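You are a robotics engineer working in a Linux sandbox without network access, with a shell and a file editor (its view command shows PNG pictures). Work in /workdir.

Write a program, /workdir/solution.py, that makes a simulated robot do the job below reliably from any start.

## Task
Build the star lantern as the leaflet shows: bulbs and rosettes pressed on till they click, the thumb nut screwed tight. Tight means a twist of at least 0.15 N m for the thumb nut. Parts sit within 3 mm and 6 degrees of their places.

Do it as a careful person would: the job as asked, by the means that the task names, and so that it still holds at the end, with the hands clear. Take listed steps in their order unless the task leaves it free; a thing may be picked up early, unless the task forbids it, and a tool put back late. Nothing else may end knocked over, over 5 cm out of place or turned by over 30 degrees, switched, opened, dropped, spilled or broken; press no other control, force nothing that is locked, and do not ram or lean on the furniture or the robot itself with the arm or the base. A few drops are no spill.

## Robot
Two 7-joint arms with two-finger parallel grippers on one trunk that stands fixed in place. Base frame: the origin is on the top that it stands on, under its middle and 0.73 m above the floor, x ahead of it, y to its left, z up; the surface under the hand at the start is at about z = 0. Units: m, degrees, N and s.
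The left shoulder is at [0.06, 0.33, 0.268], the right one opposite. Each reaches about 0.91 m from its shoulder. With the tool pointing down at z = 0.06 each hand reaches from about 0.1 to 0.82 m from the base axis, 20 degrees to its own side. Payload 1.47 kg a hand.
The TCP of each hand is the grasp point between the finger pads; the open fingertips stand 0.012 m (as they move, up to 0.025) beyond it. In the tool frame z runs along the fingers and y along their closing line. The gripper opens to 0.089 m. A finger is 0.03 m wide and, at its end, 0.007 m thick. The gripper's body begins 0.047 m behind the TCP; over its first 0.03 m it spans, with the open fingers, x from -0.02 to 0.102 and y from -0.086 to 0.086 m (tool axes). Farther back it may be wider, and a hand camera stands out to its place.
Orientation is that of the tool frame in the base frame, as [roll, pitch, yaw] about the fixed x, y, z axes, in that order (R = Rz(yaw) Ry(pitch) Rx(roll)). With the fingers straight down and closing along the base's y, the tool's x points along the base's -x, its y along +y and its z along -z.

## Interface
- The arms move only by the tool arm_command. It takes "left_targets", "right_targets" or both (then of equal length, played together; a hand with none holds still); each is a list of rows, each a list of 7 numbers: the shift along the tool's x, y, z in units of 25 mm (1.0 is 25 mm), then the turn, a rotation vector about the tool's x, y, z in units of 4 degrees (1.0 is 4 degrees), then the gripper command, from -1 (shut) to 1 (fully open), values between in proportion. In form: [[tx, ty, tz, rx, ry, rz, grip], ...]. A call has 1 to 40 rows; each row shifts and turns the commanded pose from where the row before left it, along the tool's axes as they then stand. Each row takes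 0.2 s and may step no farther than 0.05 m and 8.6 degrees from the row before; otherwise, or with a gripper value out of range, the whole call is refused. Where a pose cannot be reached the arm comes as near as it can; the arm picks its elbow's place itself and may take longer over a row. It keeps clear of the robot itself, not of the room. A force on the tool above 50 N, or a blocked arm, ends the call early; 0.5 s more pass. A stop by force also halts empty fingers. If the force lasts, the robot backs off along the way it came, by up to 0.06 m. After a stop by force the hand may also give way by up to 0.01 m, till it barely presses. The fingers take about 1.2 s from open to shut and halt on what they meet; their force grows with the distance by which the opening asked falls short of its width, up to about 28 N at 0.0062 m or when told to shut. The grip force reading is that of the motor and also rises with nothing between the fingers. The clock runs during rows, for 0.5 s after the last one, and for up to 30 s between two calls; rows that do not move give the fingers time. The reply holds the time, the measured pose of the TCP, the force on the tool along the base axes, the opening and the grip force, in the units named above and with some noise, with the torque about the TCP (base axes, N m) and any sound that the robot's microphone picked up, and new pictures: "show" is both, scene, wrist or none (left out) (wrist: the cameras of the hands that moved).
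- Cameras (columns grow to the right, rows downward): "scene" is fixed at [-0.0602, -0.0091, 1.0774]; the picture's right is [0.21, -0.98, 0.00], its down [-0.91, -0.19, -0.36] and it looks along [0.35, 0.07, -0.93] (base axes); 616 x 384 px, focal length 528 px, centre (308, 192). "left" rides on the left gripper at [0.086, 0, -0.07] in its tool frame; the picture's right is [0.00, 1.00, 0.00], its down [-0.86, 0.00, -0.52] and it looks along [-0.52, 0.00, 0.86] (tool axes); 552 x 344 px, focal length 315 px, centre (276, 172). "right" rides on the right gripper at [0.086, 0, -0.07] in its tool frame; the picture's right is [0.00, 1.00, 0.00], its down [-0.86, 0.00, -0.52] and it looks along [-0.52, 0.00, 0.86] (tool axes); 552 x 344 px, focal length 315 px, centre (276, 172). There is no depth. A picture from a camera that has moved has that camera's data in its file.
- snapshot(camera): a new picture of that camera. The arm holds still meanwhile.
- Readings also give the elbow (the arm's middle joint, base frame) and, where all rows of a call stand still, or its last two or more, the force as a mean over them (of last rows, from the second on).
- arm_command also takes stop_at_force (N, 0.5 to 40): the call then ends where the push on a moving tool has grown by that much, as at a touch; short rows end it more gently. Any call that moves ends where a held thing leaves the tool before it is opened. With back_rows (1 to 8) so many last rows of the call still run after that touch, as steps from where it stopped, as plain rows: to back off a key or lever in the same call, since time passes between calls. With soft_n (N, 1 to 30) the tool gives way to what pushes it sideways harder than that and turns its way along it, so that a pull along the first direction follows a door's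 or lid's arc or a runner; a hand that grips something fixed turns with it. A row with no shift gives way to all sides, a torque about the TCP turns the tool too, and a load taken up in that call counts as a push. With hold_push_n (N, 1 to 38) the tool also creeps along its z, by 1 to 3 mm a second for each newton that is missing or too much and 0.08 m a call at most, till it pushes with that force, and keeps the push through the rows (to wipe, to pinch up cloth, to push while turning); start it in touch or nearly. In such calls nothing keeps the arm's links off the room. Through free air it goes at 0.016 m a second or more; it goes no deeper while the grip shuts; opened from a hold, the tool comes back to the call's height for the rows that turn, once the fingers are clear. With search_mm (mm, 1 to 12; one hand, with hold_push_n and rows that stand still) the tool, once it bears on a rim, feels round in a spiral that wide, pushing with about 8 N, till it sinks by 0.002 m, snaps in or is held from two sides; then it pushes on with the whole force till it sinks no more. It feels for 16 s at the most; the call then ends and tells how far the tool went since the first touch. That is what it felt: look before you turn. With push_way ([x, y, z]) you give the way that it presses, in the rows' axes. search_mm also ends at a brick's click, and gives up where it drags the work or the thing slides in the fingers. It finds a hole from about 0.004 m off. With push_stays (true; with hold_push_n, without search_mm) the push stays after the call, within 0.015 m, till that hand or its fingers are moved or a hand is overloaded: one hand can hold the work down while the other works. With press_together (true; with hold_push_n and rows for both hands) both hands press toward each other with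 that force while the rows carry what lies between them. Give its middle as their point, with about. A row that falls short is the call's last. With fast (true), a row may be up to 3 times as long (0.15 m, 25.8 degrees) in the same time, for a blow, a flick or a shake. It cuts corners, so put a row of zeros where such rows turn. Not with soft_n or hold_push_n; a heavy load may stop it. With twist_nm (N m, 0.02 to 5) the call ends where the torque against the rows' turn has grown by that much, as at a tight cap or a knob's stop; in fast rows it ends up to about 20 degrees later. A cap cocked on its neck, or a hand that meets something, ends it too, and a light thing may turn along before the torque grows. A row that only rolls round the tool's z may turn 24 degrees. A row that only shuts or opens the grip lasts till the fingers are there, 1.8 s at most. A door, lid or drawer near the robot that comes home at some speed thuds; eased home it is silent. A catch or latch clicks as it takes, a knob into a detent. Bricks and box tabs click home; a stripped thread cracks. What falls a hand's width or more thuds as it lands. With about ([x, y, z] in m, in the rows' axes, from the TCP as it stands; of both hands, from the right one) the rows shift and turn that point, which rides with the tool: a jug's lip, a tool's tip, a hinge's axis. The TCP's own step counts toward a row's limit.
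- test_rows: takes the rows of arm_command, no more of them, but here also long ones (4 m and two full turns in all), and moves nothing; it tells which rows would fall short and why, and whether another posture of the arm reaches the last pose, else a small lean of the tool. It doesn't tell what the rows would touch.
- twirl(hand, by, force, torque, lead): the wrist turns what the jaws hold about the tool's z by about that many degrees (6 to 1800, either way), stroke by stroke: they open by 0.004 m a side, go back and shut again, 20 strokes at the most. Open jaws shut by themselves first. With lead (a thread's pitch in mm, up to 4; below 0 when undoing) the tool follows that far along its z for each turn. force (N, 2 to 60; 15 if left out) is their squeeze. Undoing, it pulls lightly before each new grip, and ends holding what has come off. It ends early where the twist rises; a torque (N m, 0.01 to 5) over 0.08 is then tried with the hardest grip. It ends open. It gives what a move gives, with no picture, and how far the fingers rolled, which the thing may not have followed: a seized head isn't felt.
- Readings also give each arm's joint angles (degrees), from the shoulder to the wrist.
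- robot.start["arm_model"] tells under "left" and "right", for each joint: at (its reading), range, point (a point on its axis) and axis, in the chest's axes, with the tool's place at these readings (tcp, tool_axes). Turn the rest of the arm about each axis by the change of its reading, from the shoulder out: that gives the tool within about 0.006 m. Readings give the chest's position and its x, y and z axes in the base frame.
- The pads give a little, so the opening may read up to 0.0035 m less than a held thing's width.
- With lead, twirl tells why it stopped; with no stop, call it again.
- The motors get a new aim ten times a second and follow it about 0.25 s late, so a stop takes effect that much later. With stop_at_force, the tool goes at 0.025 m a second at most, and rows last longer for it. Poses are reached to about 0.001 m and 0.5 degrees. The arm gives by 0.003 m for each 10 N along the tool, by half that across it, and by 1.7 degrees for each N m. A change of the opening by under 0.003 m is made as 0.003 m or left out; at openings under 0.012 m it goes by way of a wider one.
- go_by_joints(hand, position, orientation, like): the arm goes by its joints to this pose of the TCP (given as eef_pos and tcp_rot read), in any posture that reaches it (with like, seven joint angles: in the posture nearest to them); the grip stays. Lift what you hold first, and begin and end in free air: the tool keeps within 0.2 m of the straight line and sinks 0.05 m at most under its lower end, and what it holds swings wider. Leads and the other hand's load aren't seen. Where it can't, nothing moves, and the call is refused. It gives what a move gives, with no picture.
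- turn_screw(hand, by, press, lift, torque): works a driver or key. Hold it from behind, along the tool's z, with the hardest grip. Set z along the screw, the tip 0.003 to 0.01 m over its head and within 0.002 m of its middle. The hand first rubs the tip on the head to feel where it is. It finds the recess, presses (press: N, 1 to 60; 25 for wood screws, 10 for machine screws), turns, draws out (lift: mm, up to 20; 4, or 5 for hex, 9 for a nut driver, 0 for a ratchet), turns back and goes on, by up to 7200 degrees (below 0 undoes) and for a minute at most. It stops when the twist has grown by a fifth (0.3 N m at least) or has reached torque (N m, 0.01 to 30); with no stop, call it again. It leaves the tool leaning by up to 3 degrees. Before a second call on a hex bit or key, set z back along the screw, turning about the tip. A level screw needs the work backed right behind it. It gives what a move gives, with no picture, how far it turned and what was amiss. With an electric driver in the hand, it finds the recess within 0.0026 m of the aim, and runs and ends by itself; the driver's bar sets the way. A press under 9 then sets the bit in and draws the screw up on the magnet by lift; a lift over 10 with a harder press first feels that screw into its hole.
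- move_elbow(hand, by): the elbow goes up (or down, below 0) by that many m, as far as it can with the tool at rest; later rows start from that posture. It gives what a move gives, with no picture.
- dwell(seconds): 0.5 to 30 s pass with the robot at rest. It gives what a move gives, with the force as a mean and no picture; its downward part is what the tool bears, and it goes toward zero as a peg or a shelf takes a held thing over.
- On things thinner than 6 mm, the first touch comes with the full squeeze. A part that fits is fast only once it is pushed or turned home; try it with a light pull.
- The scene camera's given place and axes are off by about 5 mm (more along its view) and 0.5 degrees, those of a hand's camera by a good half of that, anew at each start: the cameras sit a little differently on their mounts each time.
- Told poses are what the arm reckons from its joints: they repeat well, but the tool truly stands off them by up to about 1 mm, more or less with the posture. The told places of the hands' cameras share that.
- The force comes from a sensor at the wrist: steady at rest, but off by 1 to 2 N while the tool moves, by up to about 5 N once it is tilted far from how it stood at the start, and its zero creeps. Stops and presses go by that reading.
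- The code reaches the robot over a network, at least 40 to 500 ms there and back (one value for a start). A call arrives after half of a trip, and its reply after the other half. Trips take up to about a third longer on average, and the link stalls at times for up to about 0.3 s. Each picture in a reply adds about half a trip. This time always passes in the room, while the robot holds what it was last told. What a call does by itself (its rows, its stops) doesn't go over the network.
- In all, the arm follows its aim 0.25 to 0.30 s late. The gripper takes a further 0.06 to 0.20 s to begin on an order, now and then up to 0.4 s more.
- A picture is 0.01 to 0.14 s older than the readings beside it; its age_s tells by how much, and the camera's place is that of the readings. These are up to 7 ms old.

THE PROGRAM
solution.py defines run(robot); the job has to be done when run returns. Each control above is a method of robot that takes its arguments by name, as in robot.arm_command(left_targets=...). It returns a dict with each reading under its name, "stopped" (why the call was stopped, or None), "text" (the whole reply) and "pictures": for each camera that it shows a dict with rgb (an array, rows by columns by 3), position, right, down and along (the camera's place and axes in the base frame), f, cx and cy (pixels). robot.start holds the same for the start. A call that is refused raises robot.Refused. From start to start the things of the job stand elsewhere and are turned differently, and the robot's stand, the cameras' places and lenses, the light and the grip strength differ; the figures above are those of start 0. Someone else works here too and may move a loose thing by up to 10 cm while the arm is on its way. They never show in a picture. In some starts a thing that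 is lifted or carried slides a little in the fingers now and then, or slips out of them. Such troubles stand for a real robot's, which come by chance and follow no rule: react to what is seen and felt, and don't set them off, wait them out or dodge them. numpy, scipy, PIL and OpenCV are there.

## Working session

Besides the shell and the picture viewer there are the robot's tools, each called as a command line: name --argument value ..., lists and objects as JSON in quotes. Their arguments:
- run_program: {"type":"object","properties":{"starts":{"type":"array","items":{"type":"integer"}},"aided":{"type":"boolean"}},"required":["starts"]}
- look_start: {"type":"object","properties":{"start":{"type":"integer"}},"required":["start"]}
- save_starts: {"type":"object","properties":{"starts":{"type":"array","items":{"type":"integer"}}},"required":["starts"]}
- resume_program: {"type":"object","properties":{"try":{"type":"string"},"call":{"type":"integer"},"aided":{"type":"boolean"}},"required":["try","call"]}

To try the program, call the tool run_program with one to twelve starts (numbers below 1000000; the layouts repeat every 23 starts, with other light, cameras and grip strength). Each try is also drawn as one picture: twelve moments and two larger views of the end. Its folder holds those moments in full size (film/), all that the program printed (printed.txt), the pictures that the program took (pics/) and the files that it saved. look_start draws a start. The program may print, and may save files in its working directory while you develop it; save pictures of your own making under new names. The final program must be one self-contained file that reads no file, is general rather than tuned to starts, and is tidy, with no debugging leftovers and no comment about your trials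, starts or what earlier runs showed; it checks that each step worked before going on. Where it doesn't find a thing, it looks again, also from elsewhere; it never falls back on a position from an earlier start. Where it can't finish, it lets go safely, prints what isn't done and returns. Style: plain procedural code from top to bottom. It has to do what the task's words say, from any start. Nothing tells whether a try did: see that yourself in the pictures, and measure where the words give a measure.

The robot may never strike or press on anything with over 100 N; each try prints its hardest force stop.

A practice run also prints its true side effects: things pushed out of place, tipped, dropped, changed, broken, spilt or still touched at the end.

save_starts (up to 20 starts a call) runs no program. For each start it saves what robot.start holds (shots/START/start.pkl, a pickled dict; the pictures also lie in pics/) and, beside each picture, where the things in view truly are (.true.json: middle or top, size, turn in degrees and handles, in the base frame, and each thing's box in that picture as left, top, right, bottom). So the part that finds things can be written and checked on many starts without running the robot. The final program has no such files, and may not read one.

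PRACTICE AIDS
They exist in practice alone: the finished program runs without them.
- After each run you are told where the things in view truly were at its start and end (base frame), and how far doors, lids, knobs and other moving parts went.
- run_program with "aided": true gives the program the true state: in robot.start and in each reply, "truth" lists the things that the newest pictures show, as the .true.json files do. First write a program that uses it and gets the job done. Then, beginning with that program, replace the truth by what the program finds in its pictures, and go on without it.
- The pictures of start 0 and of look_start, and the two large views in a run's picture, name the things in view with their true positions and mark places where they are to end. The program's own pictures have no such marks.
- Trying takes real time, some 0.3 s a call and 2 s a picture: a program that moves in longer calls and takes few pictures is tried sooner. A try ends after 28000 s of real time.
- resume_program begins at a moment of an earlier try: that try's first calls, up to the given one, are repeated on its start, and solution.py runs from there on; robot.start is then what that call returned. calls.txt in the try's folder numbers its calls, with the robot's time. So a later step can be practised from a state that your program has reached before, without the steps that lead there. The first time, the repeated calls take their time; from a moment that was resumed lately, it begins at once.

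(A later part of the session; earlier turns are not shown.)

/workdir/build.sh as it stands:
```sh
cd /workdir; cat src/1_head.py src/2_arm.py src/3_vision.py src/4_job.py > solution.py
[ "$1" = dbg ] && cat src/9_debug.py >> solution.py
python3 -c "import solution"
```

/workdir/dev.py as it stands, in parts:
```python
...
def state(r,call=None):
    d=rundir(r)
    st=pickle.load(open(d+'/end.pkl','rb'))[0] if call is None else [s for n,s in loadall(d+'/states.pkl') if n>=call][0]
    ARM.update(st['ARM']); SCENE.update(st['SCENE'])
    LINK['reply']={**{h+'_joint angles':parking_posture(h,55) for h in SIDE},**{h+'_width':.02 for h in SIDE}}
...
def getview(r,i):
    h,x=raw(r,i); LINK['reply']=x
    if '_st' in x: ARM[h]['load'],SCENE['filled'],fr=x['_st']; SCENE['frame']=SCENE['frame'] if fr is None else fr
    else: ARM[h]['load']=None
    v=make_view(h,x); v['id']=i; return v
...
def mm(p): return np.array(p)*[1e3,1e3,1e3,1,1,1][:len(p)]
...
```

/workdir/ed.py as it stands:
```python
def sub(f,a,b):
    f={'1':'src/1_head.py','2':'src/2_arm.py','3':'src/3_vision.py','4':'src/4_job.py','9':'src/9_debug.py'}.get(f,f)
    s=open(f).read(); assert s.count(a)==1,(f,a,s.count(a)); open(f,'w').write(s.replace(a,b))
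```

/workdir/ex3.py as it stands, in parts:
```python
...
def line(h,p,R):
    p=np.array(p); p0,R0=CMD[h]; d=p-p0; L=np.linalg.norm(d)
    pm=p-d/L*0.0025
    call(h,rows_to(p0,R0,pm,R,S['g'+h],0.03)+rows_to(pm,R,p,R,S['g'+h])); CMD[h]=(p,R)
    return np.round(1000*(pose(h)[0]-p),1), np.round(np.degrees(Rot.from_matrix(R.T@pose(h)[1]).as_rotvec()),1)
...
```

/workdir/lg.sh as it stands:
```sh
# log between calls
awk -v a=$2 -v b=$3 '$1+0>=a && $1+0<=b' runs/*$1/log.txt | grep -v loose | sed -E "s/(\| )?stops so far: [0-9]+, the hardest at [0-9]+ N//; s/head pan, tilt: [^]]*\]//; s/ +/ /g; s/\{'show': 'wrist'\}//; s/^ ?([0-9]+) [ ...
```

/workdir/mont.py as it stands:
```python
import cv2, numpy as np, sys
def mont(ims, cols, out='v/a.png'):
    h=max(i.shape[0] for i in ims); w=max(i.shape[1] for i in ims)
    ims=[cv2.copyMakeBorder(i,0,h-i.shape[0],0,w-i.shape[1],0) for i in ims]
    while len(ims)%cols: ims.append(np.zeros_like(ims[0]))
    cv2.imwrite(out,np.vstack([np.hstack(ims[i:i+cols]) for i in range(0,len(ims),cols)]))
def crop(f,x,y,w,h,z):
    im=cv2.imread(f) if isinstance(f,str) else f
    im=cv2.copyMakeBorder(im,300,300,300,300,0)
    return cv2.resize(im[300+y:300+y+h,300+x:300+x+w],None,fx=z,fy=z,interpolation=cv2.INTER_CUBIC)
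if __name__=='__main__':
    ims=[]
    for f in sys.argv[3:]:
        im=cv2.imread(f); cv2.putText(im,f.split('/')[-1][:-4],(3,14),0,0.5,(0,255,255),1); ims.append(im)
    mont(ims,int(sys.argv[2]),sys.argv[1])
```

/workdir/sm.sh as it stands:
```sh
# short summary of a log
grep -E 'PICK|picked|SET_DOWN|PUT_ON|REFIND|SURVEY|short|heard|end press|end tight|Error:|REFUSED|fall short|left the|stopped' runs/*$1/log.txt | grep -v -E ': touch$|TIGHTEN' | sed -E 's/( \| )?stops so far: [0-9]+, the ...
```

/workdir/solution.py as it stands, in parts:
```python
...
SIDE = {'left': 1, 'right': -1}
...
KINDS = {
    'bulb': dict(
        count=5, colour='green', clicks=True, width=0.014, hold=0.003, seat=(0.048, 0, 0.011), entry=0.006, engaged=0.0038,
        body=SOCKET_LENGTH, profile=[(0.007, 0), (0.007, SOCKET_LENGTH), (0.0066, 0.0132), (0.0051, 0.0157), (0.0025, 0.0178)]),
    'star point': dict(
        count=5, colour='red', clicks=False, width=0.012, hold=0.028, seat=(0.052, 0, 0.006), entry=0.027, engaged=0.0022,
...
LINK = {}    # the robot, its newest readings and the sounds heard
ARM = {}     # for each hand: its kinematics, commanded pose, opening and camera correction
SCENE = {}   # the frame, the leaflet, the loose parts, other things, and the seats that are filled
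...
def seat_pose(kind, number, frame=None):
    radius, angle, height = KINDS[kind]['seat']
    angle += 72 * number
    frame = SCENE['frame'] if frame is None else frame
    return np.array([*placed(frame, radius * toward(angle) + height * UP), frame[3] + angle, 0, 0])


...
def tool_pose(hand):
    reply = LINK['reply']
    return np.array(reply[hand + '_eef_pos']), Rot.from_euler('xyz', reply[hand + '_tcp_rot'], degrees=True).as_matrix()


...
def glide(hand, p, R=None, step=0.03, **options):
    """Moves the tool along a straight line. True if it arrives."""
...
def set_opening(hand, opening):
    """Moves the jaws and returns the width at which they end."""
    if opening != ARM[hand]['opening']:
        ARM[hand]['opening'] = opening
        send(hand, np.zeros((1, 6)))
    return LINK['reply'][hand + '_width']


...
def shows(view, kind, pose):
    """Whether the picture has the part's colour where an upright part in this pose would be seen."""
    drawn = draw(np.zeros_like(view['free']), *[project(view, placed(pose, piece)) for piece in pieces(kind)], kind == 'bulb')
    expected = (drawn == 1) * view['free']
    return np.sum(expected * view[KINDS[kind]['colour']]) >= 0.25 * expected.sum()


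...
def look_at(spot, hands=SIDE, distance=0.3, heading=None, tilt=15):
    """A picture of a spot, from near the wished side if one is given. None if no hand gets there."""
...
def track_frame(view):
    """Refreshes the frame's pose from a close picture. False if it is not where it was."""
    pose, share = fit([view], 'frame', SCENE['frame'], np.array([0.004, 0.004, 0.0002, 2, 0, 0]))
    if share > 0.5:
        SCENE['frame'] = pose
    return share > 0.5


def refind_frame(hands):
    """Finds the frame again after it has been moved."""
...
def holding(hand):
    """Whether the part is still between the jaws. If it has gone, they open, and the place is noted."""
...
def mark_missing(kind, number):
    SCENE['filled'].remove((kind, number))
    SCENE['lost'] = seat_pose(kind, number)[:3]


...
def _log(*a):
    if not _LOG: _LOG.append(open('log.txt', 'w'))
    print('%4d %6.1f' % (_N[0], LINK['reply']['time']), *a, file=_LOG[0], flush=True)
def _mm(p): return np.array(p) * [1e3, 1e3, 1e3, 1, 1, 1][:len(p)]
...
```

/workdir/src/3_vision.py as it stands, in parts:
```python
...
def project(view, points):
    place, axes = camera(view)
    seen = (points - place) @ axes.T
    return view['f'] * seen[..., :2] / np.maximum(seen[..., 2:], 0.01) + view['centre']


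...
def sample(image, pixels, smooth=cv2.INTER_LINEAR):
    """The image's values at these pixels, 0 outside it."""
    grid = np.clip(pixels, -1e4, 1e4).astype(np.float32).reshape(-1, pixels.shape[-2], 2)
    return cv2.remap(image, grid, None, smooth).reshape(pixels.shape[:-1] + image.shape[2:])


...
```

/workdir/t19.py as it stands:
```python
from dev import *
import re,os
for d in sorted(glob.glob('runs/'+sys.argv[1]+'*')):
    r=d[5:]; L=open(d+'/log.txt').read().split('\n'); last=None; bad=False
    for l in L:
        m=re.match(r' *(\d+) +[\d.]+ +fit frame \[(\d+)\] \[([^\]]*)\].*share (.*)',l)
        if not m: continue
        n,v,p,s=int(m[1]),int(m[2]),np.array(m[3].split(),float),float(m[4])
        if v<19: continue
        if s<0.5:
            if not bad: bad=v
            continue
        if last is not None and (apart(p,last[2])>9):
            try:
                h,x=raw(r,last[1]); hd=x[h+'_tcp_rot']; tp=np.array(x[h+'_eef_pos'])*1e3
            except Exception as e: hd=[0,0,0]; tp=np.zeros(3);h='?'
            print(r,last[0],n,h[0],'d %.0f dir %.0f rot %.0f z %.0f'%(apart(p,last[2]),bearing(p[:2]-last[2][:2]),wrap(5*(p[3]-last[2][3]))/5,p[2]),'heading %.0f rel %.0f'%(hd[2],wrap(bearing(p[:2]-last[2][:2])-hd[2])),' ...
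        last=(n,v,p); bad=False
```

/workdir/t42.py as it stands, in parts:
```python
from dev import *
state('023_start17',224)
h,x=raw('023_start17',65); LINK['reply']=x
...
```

```bash
cd /workdir && python3 - <<'E'
from ed import sub
sub('4','''    view = look_at(SCENE['frame'][:3], distance=0.26, tilt=-5 if kind == 'bulb' else 22)
    if view and track_frame(view):
        for number in range(KINDS[kind]['count']):
            if not shows(view, kind, seat_pose(kind, number)):
                mark_missing(kind, number)
''','''    doubtful = range(KINDS[kind]['count'])
    for heading in (None, 90, -90):
        view = look_at(SCENE['frame'][:3], SIDE, 0.26, heading, -5 if kind == 'bulb' else 22)
        if view and track_frame(view):
            doubtful = [number for number in doubtful if not shows(view, kind, seat_pose(kind, number))]
        else:
            refind_frame(SIDE)
        if not doubtful:
            break
    for number in doubtful:
        mark_missing(kind, number)
''')
sub('9',"r.get('time', 0) > 2600","r.get('time', 0) > _LIMIT[0]")
sub('9',"_LOG = []; _N","_LIMIT = [2600]; _LOG = []; _N")
sub('9',"lambda r, *a, _n=_n, **k: _log('  end', _n, r))","lambda r, *a, _n=_n, **k: _log('  end', _n, '' if _n == 'survey_views' else r))")
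E
cat > ex11.py <<'E'

import random as _rnd
_LIMIT[0] = 3000
_pick0 = pick
def pick(part):
    hand = _pick0(part)
    _rnd.seed(repr(LINK['reply']['time']) + repr(part['pose']))
    if hand and _rnd.random() < {'bulb': 0.15, 'star point': 0.25, 'rosette': 0.3, 'centre disc': 0.5, 'thumb nut': 0.5}[part['kind']]:
        p, R = ARM[hand]['aim']
        u = _rnd.choice([0, 0, 0, 0, 0.3, 0.6]) if R[2, 2] < -0.99 else 0
        if u: glide(hand, p + u * (SCENE['frame'][:3] - p) * [1, 1, 0])
        _log('DROP', part['kind'], _mm(tool_pose(hand)[0]))
        set_opening(hand, ARM[hand]['load']['width'] + 0.012)
        set_opening(hand, 0)
        holding(hand)
        return None
    return hand
E
bash build.sh dbg; cat ex11.py >> solution.py; python3 -c "import solution"; sed -i "s/grep -E 'PICK|picked/grep -E 'DROP|STRAY|PICK|picked/; s/s\/^\[0-9\]+ SET_DOWN/s\/^[0-9]+ STRAY.*(lean.*)\/\\\\1\/; s\/^[0-9]+ DROP.*\/DROP\/; s\/^([0-9]+) REFUSED.*\/refused\/; s\/^[0-9]+ SET_DOWN/" sm.sh; bash sm.sh 023_start6 900
```

```text
SURVEY 0 | 61 bul(527,294) FAIL | 66 bul(210,107) l dn | 82 bul(195,-115) l on s2.6 110 stopped in row 3 (left hand): the force on the tool passed its limit at 56 N (the readings are from after the stop); the commanded pose  | 112 bul(285,170) FAIL | 124 bul(144,84) r dn | 139 bul(360,230) r on s0.8 s1.2 snap20 | 172 bul(186,277) r dn | 188 bul(315,275) r dn | 205 bul(315,275) r on s3.0 snap21 | 237 bul(345,165) r dn | 254 bul(315,275) r on s2.8 snap21 | 286 bul(529,292) l dn | 303 bul(360,230) l dn | 320 bul(150,-10) l on s2.4 snap29 | 357 sta(265,-188) l on SLIP@368 379 PICK RESCUE [ 289.3 -171. 15. ] lean 5 score 0.78 dn | 406 sta(255,-175) l on s1.3 | 428 sta(422,-212) l on s1.4 | 449 sta(362,-451) r on s1.0 | 472 sta(592,-286) r on s1.1 | 495 sta(186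,-384) l dn | 512 sta(225,-175) l on s4.2 s5.2 dn | 539 sta(210,-145) l on s2.8 s2.7 dn | 566 sta(150,-10) l on s1.4 | 590 ros(195,143)
```

run_program --starts '[17,7,12,15,16,18,19,21,22,0,4,9]'

```text
start 17: the program ran to its end; ended at 1891 s after 1219 calls; force stops 0; side effects: none; picture: runs/024_start17/film.png
truly, at the start (base frame, m): lantern frame middle [0.362, 0.028, 0.029], turned -89.0 degrees; star point middle [0.169, 0.041, 0.019], turned -72.0 degrees; star point middle [0.405, -0.168, 0.019], turned -132.0 degrees; star point middle [0.29, -0.267, 0.019], turned 23.0 degrees; star point middle [0.183, -0.226, 0.019], turned -75.0 degrees; star point middle [0.283, -0.393, 0.019], turned 19.0 degrees; centre disc middle [0.53, -0.34, 0.006], turned -98.0 degrees; plug-in bulb middle [0.392, 0.226, 0.007], turned 24.0 degrees; rosette middle [0.349, 0.378, 0.009], turned -166.0 degrees; rosette middle [0.053, 0.201, 0.009], turned 133.0 degrees; plug-in bulb middle [0.187, 0.124, 0.007], turned -11.0 degrees; rosette middle [0.395, 0.292, 0.009], turned 8.0 degrees; plug-in bulb middle [0.552, 0.347, 0.007], turned 41.0 degrees; rosette middle [0.418, 0.378, 0.009], turned -161.0 degrees; plug-in bulb middle [0.178, 0.231, 0.007], turned -29.0 degrees; rosette middle [0.289, 0.26, 0.009], turned -30.0 degrees
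truly, at the end (base frame, m): lantern frame middle [0.349, 0.016, 0.029], turned -88.0 degrees; star point middle [0.36, -0.04, 0.025], turned -70.0 degrees; star point middle [0.292, -0.02, 0.025], turned -142.0 degrees; star point middle [0.357, 0.074, 0.025], turned 74.0 degrees; star point middle [0.4, 0.018, 0.025], turned 2.0 degrees; star point middle [0.291, 0.05, 0.025], turned 146.0 degrees; centre disc middle [0.34, 0.015, 0.04], turned -104.0 degrees; rosette middle [0.315, -0.069, 0.015], turned -117.0 degrees; rosette middle [0.412, -0.034, 0.015], turned -16.0 degrees; rosette middle [0.31, 0.099, 0.015], turned -47.0 degrees; rosette middle [0.41, 0.07, 0.015], turned -159.0 degrees; rosette middle [0.252, 0.013, 0.015], turned -44.0 degrees; thumb nut middle [0.34, 0.016, 0.057], turned 112.0 degrees; lower pole middle [0.304, 0.603, 0.042], turned -88.0 degrees; slotted hub middle [0.227, 0.506, 0.011], turned -88.0 degrees; collar middle [0.214, 0.6, 0.007], turned -88.0 degrees
The lantern is built.
filled 17 cpu 99

start 7: the program ran to its end; ended at 3005 s after 1523 calls; force stops 0; side effects: star knob is still touched; picture: runs/024_start7/film.png
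truly, at the start (base frame, m): lantern frame middle [0.31, -0.084, 0.029], turned 168.0 degrees; star point middle [0.478, -0.37, 0.019], turned -4.0 degrees; star point middle [0.449, -0.283, 0.019], turned -164.0 degrees; star point middle [0.2, -0.435, 0.019], turned -35.0 degrees; star point middle [0.218, -0.304, 0.019], turned 104.0 degrees; star point middle [0.045, -0.131, 0.019], turned 134.0 degrees; centre disc middle [0.328, -0.387, 0.006], turned 163.0 degrees; plug-in bulb middle [0.475, 0.325, 0.007], turned 16.0 degrees; plug-in bulb middle [0.292, 0.129, 0.007], turned 133.0 degrees; rosette middle [0.393, 0.245, 0.009], turned -179.0 degrees; plug-in bulb middle [0.521, 0.286, 0.007], turned -15.0 degrees; rosette middle [0.109, 0.209, 0.009], turned -37.0 degrees; plug-in bulb middle [0.348, 0.358, 0.007], turned -153.0 degrees; rosette middle [0.315, 0.244, 0.009], turned -95.0 degrees; thumb nut middle [0.558, -0.302, 0.012], turned -51.0 degrees; lantern leaflet middle [0.565, 0.016, 0.133], turned -88.0 degrees
truly, at the end (base frame, m): lantern frame middle [0.303, -0.084, 0.029], turned 170.0 degrees; star point middle [0.348, -0.033, 0.025], turned 44.0 degrees; star point middle [0.358, -0.104, 0.025], turned -28.0 degrees; star point middle [0.279, -0.02, 0.025], turned 116.0 degrees; star point middle [0.245, -0.083, 0.025], turned -172.0 degrees; star point middle [0.294, -0.134, 0.025], turned -100.0 degrees; centre disc middle [0.305, -0.075, 0.04], turned -50.0 degrees; rosette middle [0.392, -0.063, 0.015], turned 167.0 degrees; rosette middle [0.241, -0.135, 0.015], turned 111.0 degrees; rosette middle [0.321, 0.012, 0.015], turned 170.0 degrees; rosette middle [0.343, -0.154, 0.015], turned -41.0 degrees; rosette middle [0.228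, -0.033, 0.015], turned -48.0 degrees; thumb nut middle [0.305, -0.075, 0.059], turned -60.0 degrees; lantern leaflet middle [0.565, 0.016, 0.133], turned -88.0 degrees; collar middle [0.173, 0.522, 0.007], turned -87.0 degrees; slotted hub middle [0.189, 0.428, 0.011], turned -87.0 degrees
KeyError: 'too long'
filled 16 cpu 141

start 12: the program ran to its end; ended at 3003 s after 1621 calls; force stops 0; side effects: none; picture: runs/024_start12/film.png
truly, at the start (base frame, m): lantern frame middle [0.36, 0.073, 0.029], turned -94.0 degrees; star point middle [0.151, -0.167, 0.019], turned -86.0 degrees; star point middle [0.124, 0.093, 0.019], turned -3.0 degrees; star point middle [0.287, -0.276, 0.019], turned -154.0 degrees; star point middle [0.333, -0.136, 0.019], turned 1.0 degrees; star point middle [0.422, -0.278, 0.019], turned 67.0 degrees; centre disc middle [0.161, -0.36, 0.006], turned 145.0 degrees; plug-in bulb middle [0.568, 0.4, 0.007], turned 9.0 degrees; rosette middle [0.381, 0.405, 0.009], turned 95.0 degrees; plug-in bulb middle [0.312, 0.399, 0.007], turned 42.0 degrees; rosette middle [0.411, 0.297, 0.009], turned -135.0 degrees; plug-in bulb middle [0.19, 0.162, 0.007], turned -6.0 degrees; rosette middle [0.236, 0.302, 0.009], turned -155.0 degrees; plug-in bulb middle [0.107, 0.183, 0.007], turned -17.0 degrees; rosette middle [0.39, 0.229, 0.009], turned -178.0 degrees; plug-in bulb middle [0.291, 0.258, 0.007], turned -111.0 degrees
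truly, at the end (base frame, m): lantern frame middle [0.363, 0.089, 0.029], turned -98.0 degrees; star point middle [0.38, 0.144, 0.025], turned 64.0 degrees; star point middle [0.301, 0.062, 0.025], turned -152.0 degrees; star point middle [0.364, 0.031, 0.025], turned -80.0 degrees; star point middle [0.413, 0.082, 0.025], turned -8.0 degrees; star point middle [0.311, 0.132, 0.025], turned 136.0 degrees; centre disc middle [0.161, -0.36, 0.006], turned 145.0 degrees; rosette middle [0.315, 0.012, 0.015], turned 81.0 degrees; rosette middle [0.417, 0.029, 0.015], turned 166.0 degrees; rosette middle [0.146, 0.365, 0.018], turned -160.0 degrees; rosette middle [0.339, 0.177, 0.015], turned 161.0 degrees; rosette middle [0.432, 0.131, 0.015], turned -85.0 degrees; thumb nut middle [0.218, -0.071, 0.012], turned 71.0 degrees; lower pole middle [0.365, 0.6, 0.042], turned -95.0 degrees; slotted hub middle [0.277, 0.512, 0.011], turned -95.0 degrees; collar middle [0.275, 0.608, 0.007], turned -95.0 degrees
KeyError: 'too long'
filled 14 cpu 114

start 15: the program ran to its end; ended at 1826 s after 1196 calls; force stops 0; side effects: none; picture: runs/024_start15/film.png
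truly, at the start (base frame, m): lantern frame middle [0.388, 0.003, 0.029], turned -97.0 degrees; star point middle [0.337, -0.406, 0.019], turned -88.0 degrees; star point middle [0.522, -0.33, 0.019], turned 31.0 degrees; star point middle [0.238, -0.3, 0.019], turned -159.0 degrees; star point middle [0.355, -0.185, 0.019], turned 18.0 degrees; star point middle [0.227, -0.168, 0.019], turned -78.0 degrees; centre disc middle [0.107, -0.222, 0.006], turned -171.0 degrees; plug-in bulb middle [0.28, 0.193, 0.007], turned 137.0 degrees; rosette middle [0.354, 0.166, 0.009], turned 171.0 degrees; plug-in bulb middle [0.483, 0.32, 0.007], turned -92.0 degrees; rosette middle [0.431, 0.232, 0.009], turned -10.0 degrees; plug-in bulb middle [0.295, 0.238, 0.007], turned 61.0 degrees; rosette middle [0.143, 0.245, 0.009], turned -160.0 degrees; plug-in bulb middle [0.515, 0.27, 0.007], turned -100.0 degrees; rosette middle [0.532, 0.348, 0.009], turned -1.0 degrees; plug-in bulb middle [0.195, 0.348, 0.007], turned 115.0 degrees
truly, at the end (base frame, m): lantern frame middle [0.383, 0.003, 0.029], turned -98.0 degrees; star point middle [0.321, -0.023, 0.025], turned -152.0 degrees; star point middle [0.434, -0.004, 0.025], turned -8.0 degrees; star point middle [0.332, 0.047, 0.025], turned 136.0 degrees; star point middle [0.401, 0.058, 0.025], turned 63.0 degrees; star point middle [0.385, -0.054, 0.025], turned -81.0 degrees; centre disc middle [0.374, 0.004, 0.039], turned -128.0 degrees; rosette middle [0.452, 0.046, 0.015], turned 137.0 degrees; rosette middle [0.287, 0.017, 0.015], turned -79.0 degrees; rosette middle [0.36, 0.091, 0.015], turned -54.0 degrees; rosette middle [0.336, -0.074, 0.015], turned -103.0 degrees; rosette middle [0.438, -0.057,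 0.015], turned 5.0 degrees; thumb nut middle [0.375, 0.005, 0.057], turned 168.0 degrees; collar middle [0.313, 0.549, 0.007], turned -96.0 degrees; lower pole middle [0.402, 0.539, 0.042], turned -96.0 degrees; slotted hub middle [0.312, 0.453, 0.011], turned -96.0 degrees
The lantern is built.
filled 17 cpu 97

start 16: the program ran to its end; ended at 2538 s after 1722 calls; force stops 0; side effects: none; picture: runs/024_start16/film.png
truly, at the start (base frame, m): lantern frame middle [0.386, 0.025, 0.029], turned -85.0 degrees; star point middle [0.199, -0.161, 0.019], turned -157.0 degrees; star point middle [0.412, -0.294, 0.019], turned -73.0 degrees; star point middle [0.675, -0.266, 0.019], turned 9.0 degrees; star point middle [0.371, -0.172, 0.019], turned -155.0 degrees; centre disc middle [0.45, -0.403, 0.006], turned -110.0 degrees; plug-in bulb middle [0.413, 0.194, 0.007], turned 138.0 degrees; rosette middle [0.305, 0.359, 0.009], turned -141.0 degrees; plug-in bulb middle [0.349, 0.418, 0.007], turned -171.0 degrees; rosette middle [0.15, 0.275, 0.009], turned 35.0 degrees; plug-in bulb middle [0.151, -0.044, 0.007], turned 100.0 degrees; rosette middle [0.21, 0.172, 0.009], turned 97.0 degrees; plug-in bulb middle [0.48, 0.207, 0.007], turned 28.0 degrees; rosette middle [0.405, 0.311, 0.009], turned 76.0 degrees; plug-in bulb middle [0.324, 0.173, 0.007], turned 148.0 degrees; rosette middle [0.516, 0.382, 0.009], turned 111.0 degrees
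truly, at the end (base frame, m): lantern frame middle [0.379, 0.031, 0.029], turned -87.0 degrees; star point middle [0.392, -0.025, 0.025], turned -69.0 degrees; star point middle [0.43, 0.035, 0.025], turned 4.0 degrees; star point middle [0.319, 0.063, 0.025], turned 147.0 degrees; star point middle [0.324, -0.007, 0.025], turned -140.0 degrees; star point middle [0.385, 0.089, 0.025], turned 76.0 degrees; centre disc middle [0.369, 0.031, 0.039], turned -94.0 degrees; rosette middle [0.348, -0.054, 0.015], turned -160.0 degrees; rosette middle [0.444, -0.016, 0.015], turned 179.0 degrees; rosette middle [0.282, 0.026, 0.015], turned 100.0 degrees; rosette middle [0.338, 0.113, 0.015], turned 53.0 degrees; rosette middle [0.438, 0.087, 0.015], turned 137.0 degrees; thumb nut middle [0.37, 0.031, 0.057], turned 32.0 degrees; lower pole middle [0.317, 0.563, 0.042], turned -87.0 degrees; upper pole middle [0.407, 0.568, 0.063], turned -87.0 degrees; stand foot middle [0.329, 0.714, 0.021], turned -87.0 degrees
The lantern is built.
filled 17 cpu 148

start 18: the program ran to its end; ended at 1847 s after 1207 calls; force stops 1, the hardest at 120 N; side effects: none; picture: runs/024_start18/film.png
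truly, at the start (base frame, m): lantern frame middle [0.369, -0.054, 0.029], turned -94.0 degrees; star point middle [0.491, -0.403, 0.019], turned -158.0 degrees; star point middle [0.249, -0.288, 0.019], turned 91.0 degrees; star point middle [0.149, -0.219, 0.019], turned 52.0 degrees; star point middle [0.369, -0.269, 0.019], turned -23.0 degrees; star point middle [0.351, -0.442, 0.019], turned -176.0 degrees; centre disc middle [0.194, -0.385, 0.006], turned 20.0 degrees; plug-in bulb middle [0.066, 0.177, 0.007], turned -179.0 degrees; rosette middle [0.274, 0.314, 0.009], turned -171.0 degrees; plug-in bulb middle [0.316, 0.118, 0.007], turned -40.0 degrees; rosette middle [0.253, 0.172, 0.009], turned -56.0 degrees; plug-in bulb middle [0.364, 0.13, 0.007], turned -61.0 degrees; rosette middle [0.441, 0.107, 0.009], turned 20.0 degrees; plug-in bulb middle [0.357, 0.34, 0.007], turned -11.0 degrees; rosette middle [0.148, -0.032, 0.009], turned 173.0 degrees; rosette middle [0.397, 0.209, 0.009], turned -93.0 degrees
truly, at the end (base frame, m): lantern frame middle [0.367, -0.046, 0.029], turned -95.0 degrees; star point middle [0.312, -0.006, 0.025], turned 139.0 degrees; star point middle [0.418, -0.05, 0.025], turned -5.0 degrees; star point middle [0.381, 0.01, 0.025], turned 67.0 degrees; star point middle [0.372, -0.104, 0.025], turned -77.0 degrees; star point middle [0.307, -0.077, 0.025], turned -149.0 degrees; centre disc middle [0.194, -0.385, 0.006], turned 20.0 degrees; rosette middle [0.424, -0.103, 0.015], turned -124.0 degrees; rosette middle [0.27, -0.038, 0.015], turned -91.0 degrees; rosette middle [0.324, -0.127, 0.015], turned -47.0 degrees; rosette middle [0.279, -0.064, 0.018], turned -158.0 degrees; rosette middle [0.337, 0.04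, 0.015], turned -125.0 degrees; thumb nut middle [0.455, -0.269, 0.012], turned 82.0 degrees; lower pole middle [0.377, 0.487, 0.042], turned -94.0 degrees; slotted hub middle [0.29, 0.399, 0.011], turned -94.0 degrees; upper pole middle [0.467, 0.48, 0.063], turned -94.0 degrees
Not finished: a rosette is not to be found or not to be reached. Not mounted: rosette (1), centre disc (1), thumb nut (1).
filled 14 cpu 111

start 19: the program ran to its end; ended at 931 s after 629 calls; force stops 1, the hardest at 50 N; side effects: none; picture: runs/024_start19/film.png
truly, at the start (base frame, m): lantern frame middle [0.349, -0.024, 0.029], turned -96.0 degrees; star point middle [0.227, -0.231, 0.019], turned -17.0 degrees; star point middle [0.441, -0.362, 0.019], turned 75.0 degrees; star point middle [0.292, -0.418, 0.019], turned 72.0 degrees; star point middle [0.365, -0.193, 0.019], turned 162.0 degrees; star point middle [0.152, -0.115, 0.019], turned -101.0 degrees; centre disc middle [-0.005, -0.236, 0.006], turned 143.0 degrees; plug-in bulb middle [0.333, 0.2, 0.007], turned -111.0 degrees; rosette middle [0.413, 0.347, 0.009], turned -94.0 degrees; plug-in bulb middle [0.396, 0.271, 0.007], turned -60.0 degrees; rosette middle [0.125, -0.011, 0.009], turned 43.0 degrees; plug-in bulb middle [0.287, 0.167, 0.007], turned -110.0 degrees; rosette middle [0.296, 0.345, 0.009], turned 61.0 degrees; plug-in bulb middle [0.347, 0.318, 0.007], turned 112.0 degrees; rosette middle [0.431, 0.131, 0.009], turned 66.0 degrees; plug-in bulb middle [0.166, 0.146, 0.007], turned -146.0 degrees
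truly, at the end (base frame, m): lantern frame middle [0.352, -0.02, 0.029], turned -98.0 degrees; star point middle [0.37, 0.036, 0.025], turned 64.0 degrees; star point middle [0.202, -0.246, 0.02], turned 114.0 degrees; star point middle [0.292, -0.418, 0.019], turned 72.0 degrees; star point middle [0.348, -0.207, 0.019], turned 119.0 degrees; star point middle [0.152, -0.115, 0.019], turned -101.0 degrees; centre disc middle [-0.005, -0.236, 0.006], turned 143.0 degrees; plug-in bulb middle [0.301, -0.041, 0.02], turned -31.0 degrees; rosette middle [0.413, 0.347, 0.009], turned -94.0 degrees; plug-in bulb middle [0.351, -0.066, 0.02], turned -124.0 degrees; rosette middle [0.125, -0.011, 0.009], turned 43.0 degrees; plug-in bulb middle [0.391, -0.025, 0.02], turned -41.0 degrees; rosette middle [0.296, 0.345, 0.009], turned 61.0 degrees; rosette middle [0.431, 0.131, 0.009], turned 66.0 degrees; plug-in bulb middle [0.309, 0.015, 0.02], turned -35.0 degrees; rosette middle [0.096, 0.218, 0.009], turned -167.0 degrees
Not finished: there is no room to set down a star point. Not mounted: star point (4), rosette (5), centre disc (1), thumb nut (1).
filled 6 cpu 80

start 21: the program ran to its end; ended at 2128 s after 1433 calls; force stops 1, the hardest at 117 N; side effects: none; picture: runs/024_start21/film.png
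truly, at the start (base frame, m): lantern frame middle [0.376, -0.009, 0.029], turned -96.0 degrees; star point middle [0.128, 0.157, 0.019], turned -162.0 degrees; star point middle [0.138, 0.029, 0.019], turned -147.0 degrees; star point middle [0.345, -0.206, 0.019], turned -34.0 degrees; star point middle [0.342, -0.345, 0.019], turned -25.0 degrees; star point middle [0.112, -0.189, 0.019], turned -140.0 degrees; centre disc middle [0.474, -0.314, 0.006], turned -27.0 degrees; plug-in bulb middle [0.225, 0.206, 0.007], turned -93.0 degrees; rosette middle [0.3, 0.353, 0.009], turned -145.0 degrees; plug-in bulb middle [0.18, 0.313, 0.007], turned 82.0 degrees; rosette middle [0.307, 0.255, 0.009], turned -115.0 degrees; plug-in bulb middle [0.244, -0.226, 0.007], turned 65.0 degrees; rosette middle [0.425, 0.225, 0.009], turned 64.0 degrees; plug-in bulb middle [0.389, 0.161, 0.007], turned 119.0 degrees; rosette middle [0.295, 0.184, 0.009], turned -33.0 degrees; plug-in bulb middle [0.253, 0.256, 0.007], turned -9.0 degrees
truly, at the end (base frame, m): lantern frame middle [0.374, -0.015, 0.029], turned -98.0 degrees; star point middle [0.322, 0.029, 0.025], turned 136.0 degrees; star point middle [0.311, -0.042, 0.025], turned -152.0 degrees; star point middle [0.425, -0.022, 0.025], turned -8.0 degrees; star point middle [0.392, 0.041, 0.025], turned 64.0 degrees; star point middle [0.375, -0.072, 0.025], turned -80.0 degrees; centre disc middle [0.365, -0.014, 0.039], turned 53.0 degrees; rosette middle [0.35, 0.073, 0.015], turned 165.0 degrees; rosette middle [0.278, -0.001, 0.015], turned 138.0 degrees; rosette middle [0.428, -0.075, 0.015], turned -117.0 degrees; rosette middle [0.326, -0.092, 0.015], turned -88.0 degrees; rosette middle [0.443, 0.028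, 0.015], turned -106.0 degrees; thumb nut middle [0.365, -0.013, 0.057], turned -123.0 degrees; collar middle [0.307, 0.541, 0.007], turned -96.0 degrees; lower pole middle [0.396, 0.532, 0.042], turned -96.0 degrees; slotted hub middle [0.307, 0.445, 0.011], turned -96.0 degrees
The lantern is built.
filled 17 cpu 115

start 22: the program ran to its end; ended at 2388 s after 1369 calls; force stops 0; side effects: none; picture: runs/024_start22/film.png
truly, at the start (base frame, m): lantern frame middle [0.369, 0.066, 0.029], turned -86.0 degrees; star point middle [0.244, -0.266, 0.019], turned -86.0 degrees; star point middle [0.229, -0.124, 0.019], turned -3.0 degrees; star point middle [0.247, -0.378, 0.019], turned -40.0 degrees; star point middle [0.595, -0.216, 0.019], turned -162.0 degrees; star point middle [0.456, -0.114, 0.019], turned -26.0 degrees; centre disc middle [0.346, -0.245, 0.006], turned -177.0 degrees; rosette middle [0.143, 0.07, 0.009], turned -131.0 degrees; rosette middle [0.414, 0.388, 0.009], turned -81.0 degrees; plug-in bulb middle [0.144, -0.021, 0.007], turned 126.0 degrees; rosette middle [0.282, 0.247, 0.009], turned 58.0 degrees; rosette middle [0.397, 0.311, 0.009], turned 17.0 degrees; plug-in bulb middle [0.154, 0.132, 0.007], turned 80.0 degrees; rosette middle [0.377, 0.245, 0.009], turned -100.0 degrees; thumb nut middle [0.467, -0.291, 0.012], turned -98.0 degrees; lantern leaflet middle [0.614, 0.074, 0.133], turned -87.0 degrees
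truly, at the end (base frame, m): lantern frame middle [0.362, 0.064, 0.029], turned -88.0 degrees; star point middle [0.373, 0.007, 0.025], turned -70.0 degrees; star point middle [0.413, 0.067, 0.025], turned 2.0 degrees; star point middle [0.302, 0.098, 0.025], turned 146.0 degrees; star point middle [0.305, 0.027, 0.025], turned -142.0 degrees; star point middle [0.369, 0.121, 0.025], turned 74.0 degrees; centre disc middle [0.353, 0.065, 0.039], turned -121.0 degrees; rosette middle [0.426, 0.015, 0.015], turned -68.0 degrees; rosette middle [0.322, 0.147, 0.015], turned -157.0 degrees; rosette middle [0.422, 0.119, 0.015], turned 52.0 degrees; rosette middle [0.329, -0.021, 0.015], turned 61.0 degrees; rosette middle [0.265, 0.061, 0.015], turned 175.0 degrees; thumb nut middle [0.353, 0.064, 0.057], turned -19.0 degrees; slotted hub middle [0.233, 0.494, 0.011], turned -87.0 degrees; upper pole middle [0.397, 0.598, 0.063], turned -87.0 degrees; hub cover middle [0.333, 0.499, 0.004], turned -87.0 degrees
The lantern is built.
filled 17 cpu 115

start 0: the program ran to its end; ended at 2062 s after 1360 calls; force stops 0; side effects: none; picture: runs/024_start0/film.png
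truly, at the start (base frame, m): lantern frame middle [0.35, 0.098, 0.029], turned -84.0 degrees; star point middle [0.383, -0.225, 0.019], turned 2.0 degrees; star point middle [0.132, -0.033, 0.019], turned -92.0 degrees; star point middle [0.273, -0.361, 0.019], turned -167.0 degrees; star point middle [0.412, -0.071, 0.019], turned 8.0 degrees; star point middle [0.166, -0.156, 0.019], turned -110.0 degrees; centre disc middle [0.398, -0.372, 0.006], turned 48.0 degrees; rosette middle [0.234, 0.292, 0.009], turned -133.0 degrees; plug-in bulb middle [0.216, 0.229, 0.007], turned 48.0 degrees; rosette middle [0.514, 0.468, 0.009], turned -152.0 degrees; plug-in bulb middle [0.126, 0.199, 0.007], turned 57.0 degrees; rosette middle [0.38, 0.469, 0.009], turned -144.0 degrees; plug-in bulb middle [0.429, 0.358, 0.007], turned 37.0 degrees; rosette middle [0.088, 0.13, 0.009], turned -43.0 degrees; plug-in bulb middle [0.39, 0.319, 0.007], turned -23.0 degrees; rosette middle [0.438, 0.268, 0.009], turned -88.0 degrees
truly, at the end (base frame, m): lantern frame middle [0.359, 0.104, 0.029], turned -92.0 degrees; star point middle [0.41, 0.102, 0.025], turned -2.0 degrees; star point middle [0.3, 0.071, 0.025], turned -147.0 degrees; star point middle [0.302, 0.143, 0.025], turned 141.0 degrees; star point middle [0.371, 0.161, 0.025], turned 70.0 degrees; star point middle [0.366, 0.047, 0.025], turned -74.0 degrees; centre disc middle [0.349, 0.105, 0.039], turned 145.0 degrees; rosette middle [0.326, 0.189, 0.015], turned -12.0 degrees; rosette middle [0.419, 0.05, 0.015], turned -142.0 degrees; rosette middle [0.319, 0.022, 0.015], turned 167.0 degrees; rosette middle [0.262, 0.108, 0.015], turned -90.0 degrees; rosette middle [0.423, 0.153, 0.015], turned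 -177.0 degrees; thumb nut middle [0.35, 0.105, 0.057], turned 21.0 degrees; lower pole middle [0.244, 0.619, 0.042], turned -83.0 degrees; upper pole middle [0.333, 0.629, 0.063], turned -83.0 degrees; slotted hub middle [0.175, 0.515, 0.011], turned -83.0 degrees
The lantern is built.
filled 17 cpu 115

start 4: the program ran to its end; ended at 1777 s after 1170 calls; force stops 0; side effects: none; picture: runs/024_start4/film.png
truly, at the start (base frame, m): lantern frame middle [0.348, -0.034, 0.029], turned -91.0 degrees; star point middle [0.13, -0.012, 0.019], turned 178.0 degrees; star point middle [0.491, -0.37, 0.019], turned -99.0 degrees; star point middle [0.217, -0.407, 0.019], turned 93.0 degrees; star point middle [0.36, -0.2, 0.019], turned 10.0 degrees; star point middle [0.354, -0.297, 0.019], turned 25.0 degrees; centre disc middle [0.316, -0.449, 0.006], turned 56.0 degrees; plug-in bulb middle [0.363, 0.347, 0.007], turned 176.0 degrees; plug-in bulb middle [0.228, 0.117, 0.007], turned 167.0 degrees; rosette middle [0.39, 0.285, 0.009], turned -106.0 degrees; plug-in bulb middle [0.234, -0.172, 0.007], turned 20.0 degrees; rosette middle [0.309, 0.361, 0.009], turned -85.0 degrees; rosette middle [0.433, 0.134, 0.009], turned 108.0 degrees; plug-in bulb middle [0.329, 0.18, 0.007], turned 81.0 degrees; rosette middle [0.489, 0.297, 0.009], turned -141.0 degrees; thumb nut middle [0.529, -0.246, 0.012], turned -93.0 degrees
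truly, at the end (base frame, m): lantern frame middle [0.338, -0.039, 0.029], turned -91.0 degrees; star point middle [0.281, -0.003, 0.025], turned 144.0 degrees; star point middle [0.347, -0.096, 0.025], turned -72.0 degrees; star point middle [0.28, -0.073, 0.025], turned -145.0 degrees; star point middle [0.389, -0.039, 0.025], turned 0.0 degrees; star point middle [0.349, 0.019, 0.025], turned 71.0 degrees; centre disc middle [0.329, -0.038, 0.039], turned 165.0 degrees; rosette middle [0.241, -0.038, 0.015], turned 75.0 degrees; rosette middle [0.303, 0.045, 0.015], turned 166.0 degrees; rosette middle [0.4, -0.091, 0.015], turned -63.0 degrees; rosette middle [0.301, -0.122, 0.015], turned -15.0 degrees; rosette middle [0.401, 0.012, 0.015], turned -91.0 degrees; thumb nut middle [0.329, -0.039, 0.057], turned -64.0 degrees; upper pole middle [0.412, 0.525, 0.063], turned -91.0 degrees; slotted hub middle [0.241, 0.432, 0.011], turned -91.0 degrees; hub cover middle [0.317, 0.451, 0.004], turned -93.0 degrees
The lantern is built.
filled 17 cpu 102

start 9: the program ran to its end; ended at 2631 s after 1741 calls; force stops 0; side effects: none; picture: runs/024_start9/film.png
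truly, at the start (base frame, m): lantern frame middle [0.368, 0.039, 0.029], turned -89.0 degrees; star point middle [0.28, -0.177, 0.019], turned -72.0 degrees; star point middle [0.166, -0.226, 0.019], turned -135.0 degrees; star point middle [0.32, -0.294, 0.019], turned 15.0 degrees; star point middle [0.389, -0.17, 0.019], turned -29.0 degrees; star point middle [0.528, -0.232, 0.019], turned 66.0 degrees; centre disc middle [0.203, -0.388, 0.006], turned -21.0 degrees; plug-in bulb middle [0.172, 0.354, 0.007], turned 103.0 degrees; rosette middle [0.109, 0.165, 0.009], turned 76.0 degrees; plug-in bulb middle [0.434, 0.358, 0.007], turned -3.0 degrees; plug-in bulb middle [0.142, 0.085, 0.007], turned -146.0 degrees; rosette middle [0.36, 0.256, 0.009], turned -15.0 degrees; plug-in bulb middle [0.156, 0.013, 0.007], turned -1.0 degrees; rosette middle [0.316, 0.343, 0.009], turned 45.0 degrees; rosette middle [0.195, 0.2, 0.009], turned 142.0 degrees; thumb nut middle [0.181, -0.098, 0.012], turned -108.0 degrees
truly, at the end (base frame, m): lantern frame middle [0.388, 0.046, 0.029], turned -107.0 degrees; star point middle [0.437, 0.031, 0.025], turned -18.0 degrees; star point middle [0.323, 0.029, 0.025], turned -161.0 degrees; star point middle [0.414, 0.097, 0.025], turned 55.0 degrees; star point middle [0.38, -0.011, 0.025], turned -89.0 degrees; star point middle [0.343, 0.097, 0.025], turned 127.0 degrees; centre disc middle [0.379, 0.049, 0.039], turned -89.0 degrees; rosette middle [0.463, 0.077, 0.015], turned -140.0 degrees; rosette middle [0.329, -0.023, 0.015], turned -97.0 degrees; rosette middle [0.378, 0.137, 0.015], turned 53.0 degrees; rosette middle [0.432, -0.022, 0.015], turned 68.0 degrees; rosette middle [0.295, 0.075, 0.015],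 turned 110.0 degrees; thumb nut middle [0.379, 0.049, 0.057], turned -164.0 degrees; slotted hub middle [0.245, 0.482, 0.011], turned -89.0 degrees; upper pole middle [0.413, 0.58, 0.063], turned -89.0 degrees; hub cover middle [0.345, 0.484, 0.004], turned -89.0 degrees
The lantern is built.
filled 17 cpu 157
```

```bash
cd /workdir && ls runs | grep 024 | tr '\n' ' '; for s in 18 21 19; do echo == $s; n=$(grep "passed its limit" runs/024_start$s/log.txt | head -1 | awk '{print $1}'); bash lg.sh 024_start$s $((n-4)) $((n+2)) 170 | grep -v -E "view|ranked"; done; python3 t19.py 024 | head -30
```

```text
024_start0 024_start12 024_start15 024_start16 024_start17 024_start18 024_start19 024_start21 024_start22 024_start4 024_start7 024_start9 == 18
160 l [322.2 -82.1 63.9] F [0.3, 0.2, -0.3] w 0.0 
161 l [320.2 -78.6 54.4] F [0.0, 0.9, 9.6] w 0.0 
162 l [320. -78.6 54.2] F [0.3, 1.4, 15.9] w 0.0 
163 l [319.9 -78.4 54. ] F [-0.4, 0.9, 21.9] w 0.0 
164 l [319.7 -75.9 54.2] F [-1.6, -0.2, -0.1] w 0.0 | heard: snap | stopped in row 1 (left hand): the force on the tool passed its limit at 120 N (the readings are from a
165 l [326.5 -83.5 64. ] F [-0.1, 0.2, 0.0] w 0.0 
166 l [327.7 -84. 140. ] F [0.1, 0.2, -0.4] w 0.0 
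166 end press_home True
166 end put_on None
166 PICK bulb [284.8 238.5 7. 144. 90. 0. ]
== 21
256 l [325.2 -32.5 67.1] F [0.5, -0.1, 0.0] w 20.8 
257 l [325.2 -32.5 67.1] F [0.5, 0.0, -0.1] w 0.0 
258 l [328.4 -36.5 63.4] F [0.7, 0.1, 0.0] w 0.0 
259 l [326. -33.4 54.4] F [0.2, 0.3, 11.7] w 0.0 
260 l [324.7 -32.3 53.4] F [0.3, -0.5, 3.3] w 0.0 heard: snap | stopped in row 1 (left hand): the force on the tool passed its limit at 117 N (the readings are from after
261 l [329.6 -37.2 64.6] F [0.8, 0.0, 0.0] w 0.0 
262 l [329.7 -36.4 141.4] F [0.4, 0.1, 0.1] w 0.0 
262 end press_home True
262 end put_on None
262 PICK bulb [178.4 304.4 7. 84. 90. 0. ]
== 19
92 l [359. 20.6 50.9] F [0.0, 0.0, -0.1] w 13.7 
93 l [359. 20.7 51.3] F [0.3, -0.2, 0.2] w 13.7  
93 fit frame [24] [339.8 -22.7 -0.9 354.2 0. 0. ] moved [ 0.3 0.5 -0.1 0. 0. 0. ] share 1.00
94 l [359.4 21.5 47.3] F [0.0, 0.1, 0.2] w 13.7 
94 short 9.2 [0. 0.2]
95 l [359.5 21.5 40.5] F [0.0, -0.2, 0.0] w 13.7 {'stop_at_force': 8} 
95 short 2.4 [0.1 0.2]
96 l [361.4 22.4 41.6] F [0.3, -0.2, -0.5] w 13.7  | stopped in row 1 (left hand): the force on the tool passed its limit at 50 N (the readings are from after the stop); 
96 fit frame [25] [342.3 -18.5 -0.8 354.2 0. 0. ] moved [ 2.5 4.2 0.1 -0. 0. 0. ] share 0.50
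97 l [361.3 22.4 140.1] F [0.1, 0.0, 0.2] w 13.7 
97 SET_DOWN left
98 . go_by l [405.5 199.2 140.2] F [-0.2, -0.2, -0.1] w 13.7 [ 18 -12 3 145 1 47 110] 
024_start0 142 197 l d 19 dir 13 rot -7 z 0 heading -156 rel 169 tool from centre 48 dir -138 held
024_start12 229 254 r d 14 dir 70 rot -3 z -1 heading -94 rel 163 tool from centre 48 dir 68 held
024_start17 1113 1201 r d 14 dir -133 rot 0 z -0 heading -53 rel -80 tool from centre 0 dir 0 held
024_start9 139 207 l d 30 dir 9 rot -16 z 1 heading -125 rel 134 tool from centre 48 dir -143 held
```

```bash
cd /workdir; cat > t45.py <<'E'
from dev import *
r='023_start17'; state(r)
x,y=np.mgrid[1.1:-0.5:-0.002,1.3:-0.9:-0.002]
P=np.stack([x,y,0*x],-1); acc=[]
for i in list(range(1,9))+list(range(41,65)):
    try: v=getview(r,i)
    except Exception as e: continue
    if v['place'][2]<0.4: continue
    u=project(v,P); m=(sample(v['free'],u)>0.99)&((P-v['place'])@v['axes'][2]>0.1)
    im=sample(v['rgb'],u).astype('f4'); im[~m]=np.nan; acc.append(im)
im=np.nan_to_num(np.nanmedian(acc,0))[...,::-1]
im=(255*np.clip(im/220,0,1)**.7).astype('u1').copy()
for a in np.arange(-0.4,1.1,0.2): cv2.putText(im,'%.1f'%a,(0,int((1.1-a)/.002)),0,.4,(0,255,255),1); cv2.line(im,(0,int((1.1-a)/.002)),(30,int((1.1-a)/.002)),(0,255,255))
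for a in np.arange(-0.8,1.3,0.2): cv2.putText(im,'%.1f'%a,(int((1.3-a)/.002),12),0,.4,(0,255,255),1); cv2.line(im,(int((1.3-a)/.002),0),(int((1.3-a)/.002),30),(0,255,255))
cv2.imwrite('v/a.png',im); print(mm(SCENE['frame']),mm(SCENE['leaflet']))
E
python3 t45.py 2>/dev/null
```

```text
[353.   27.4   0.1   0.8   0.    0. ] [504.7  93.3   0.    1.5   0.    0. ]
```

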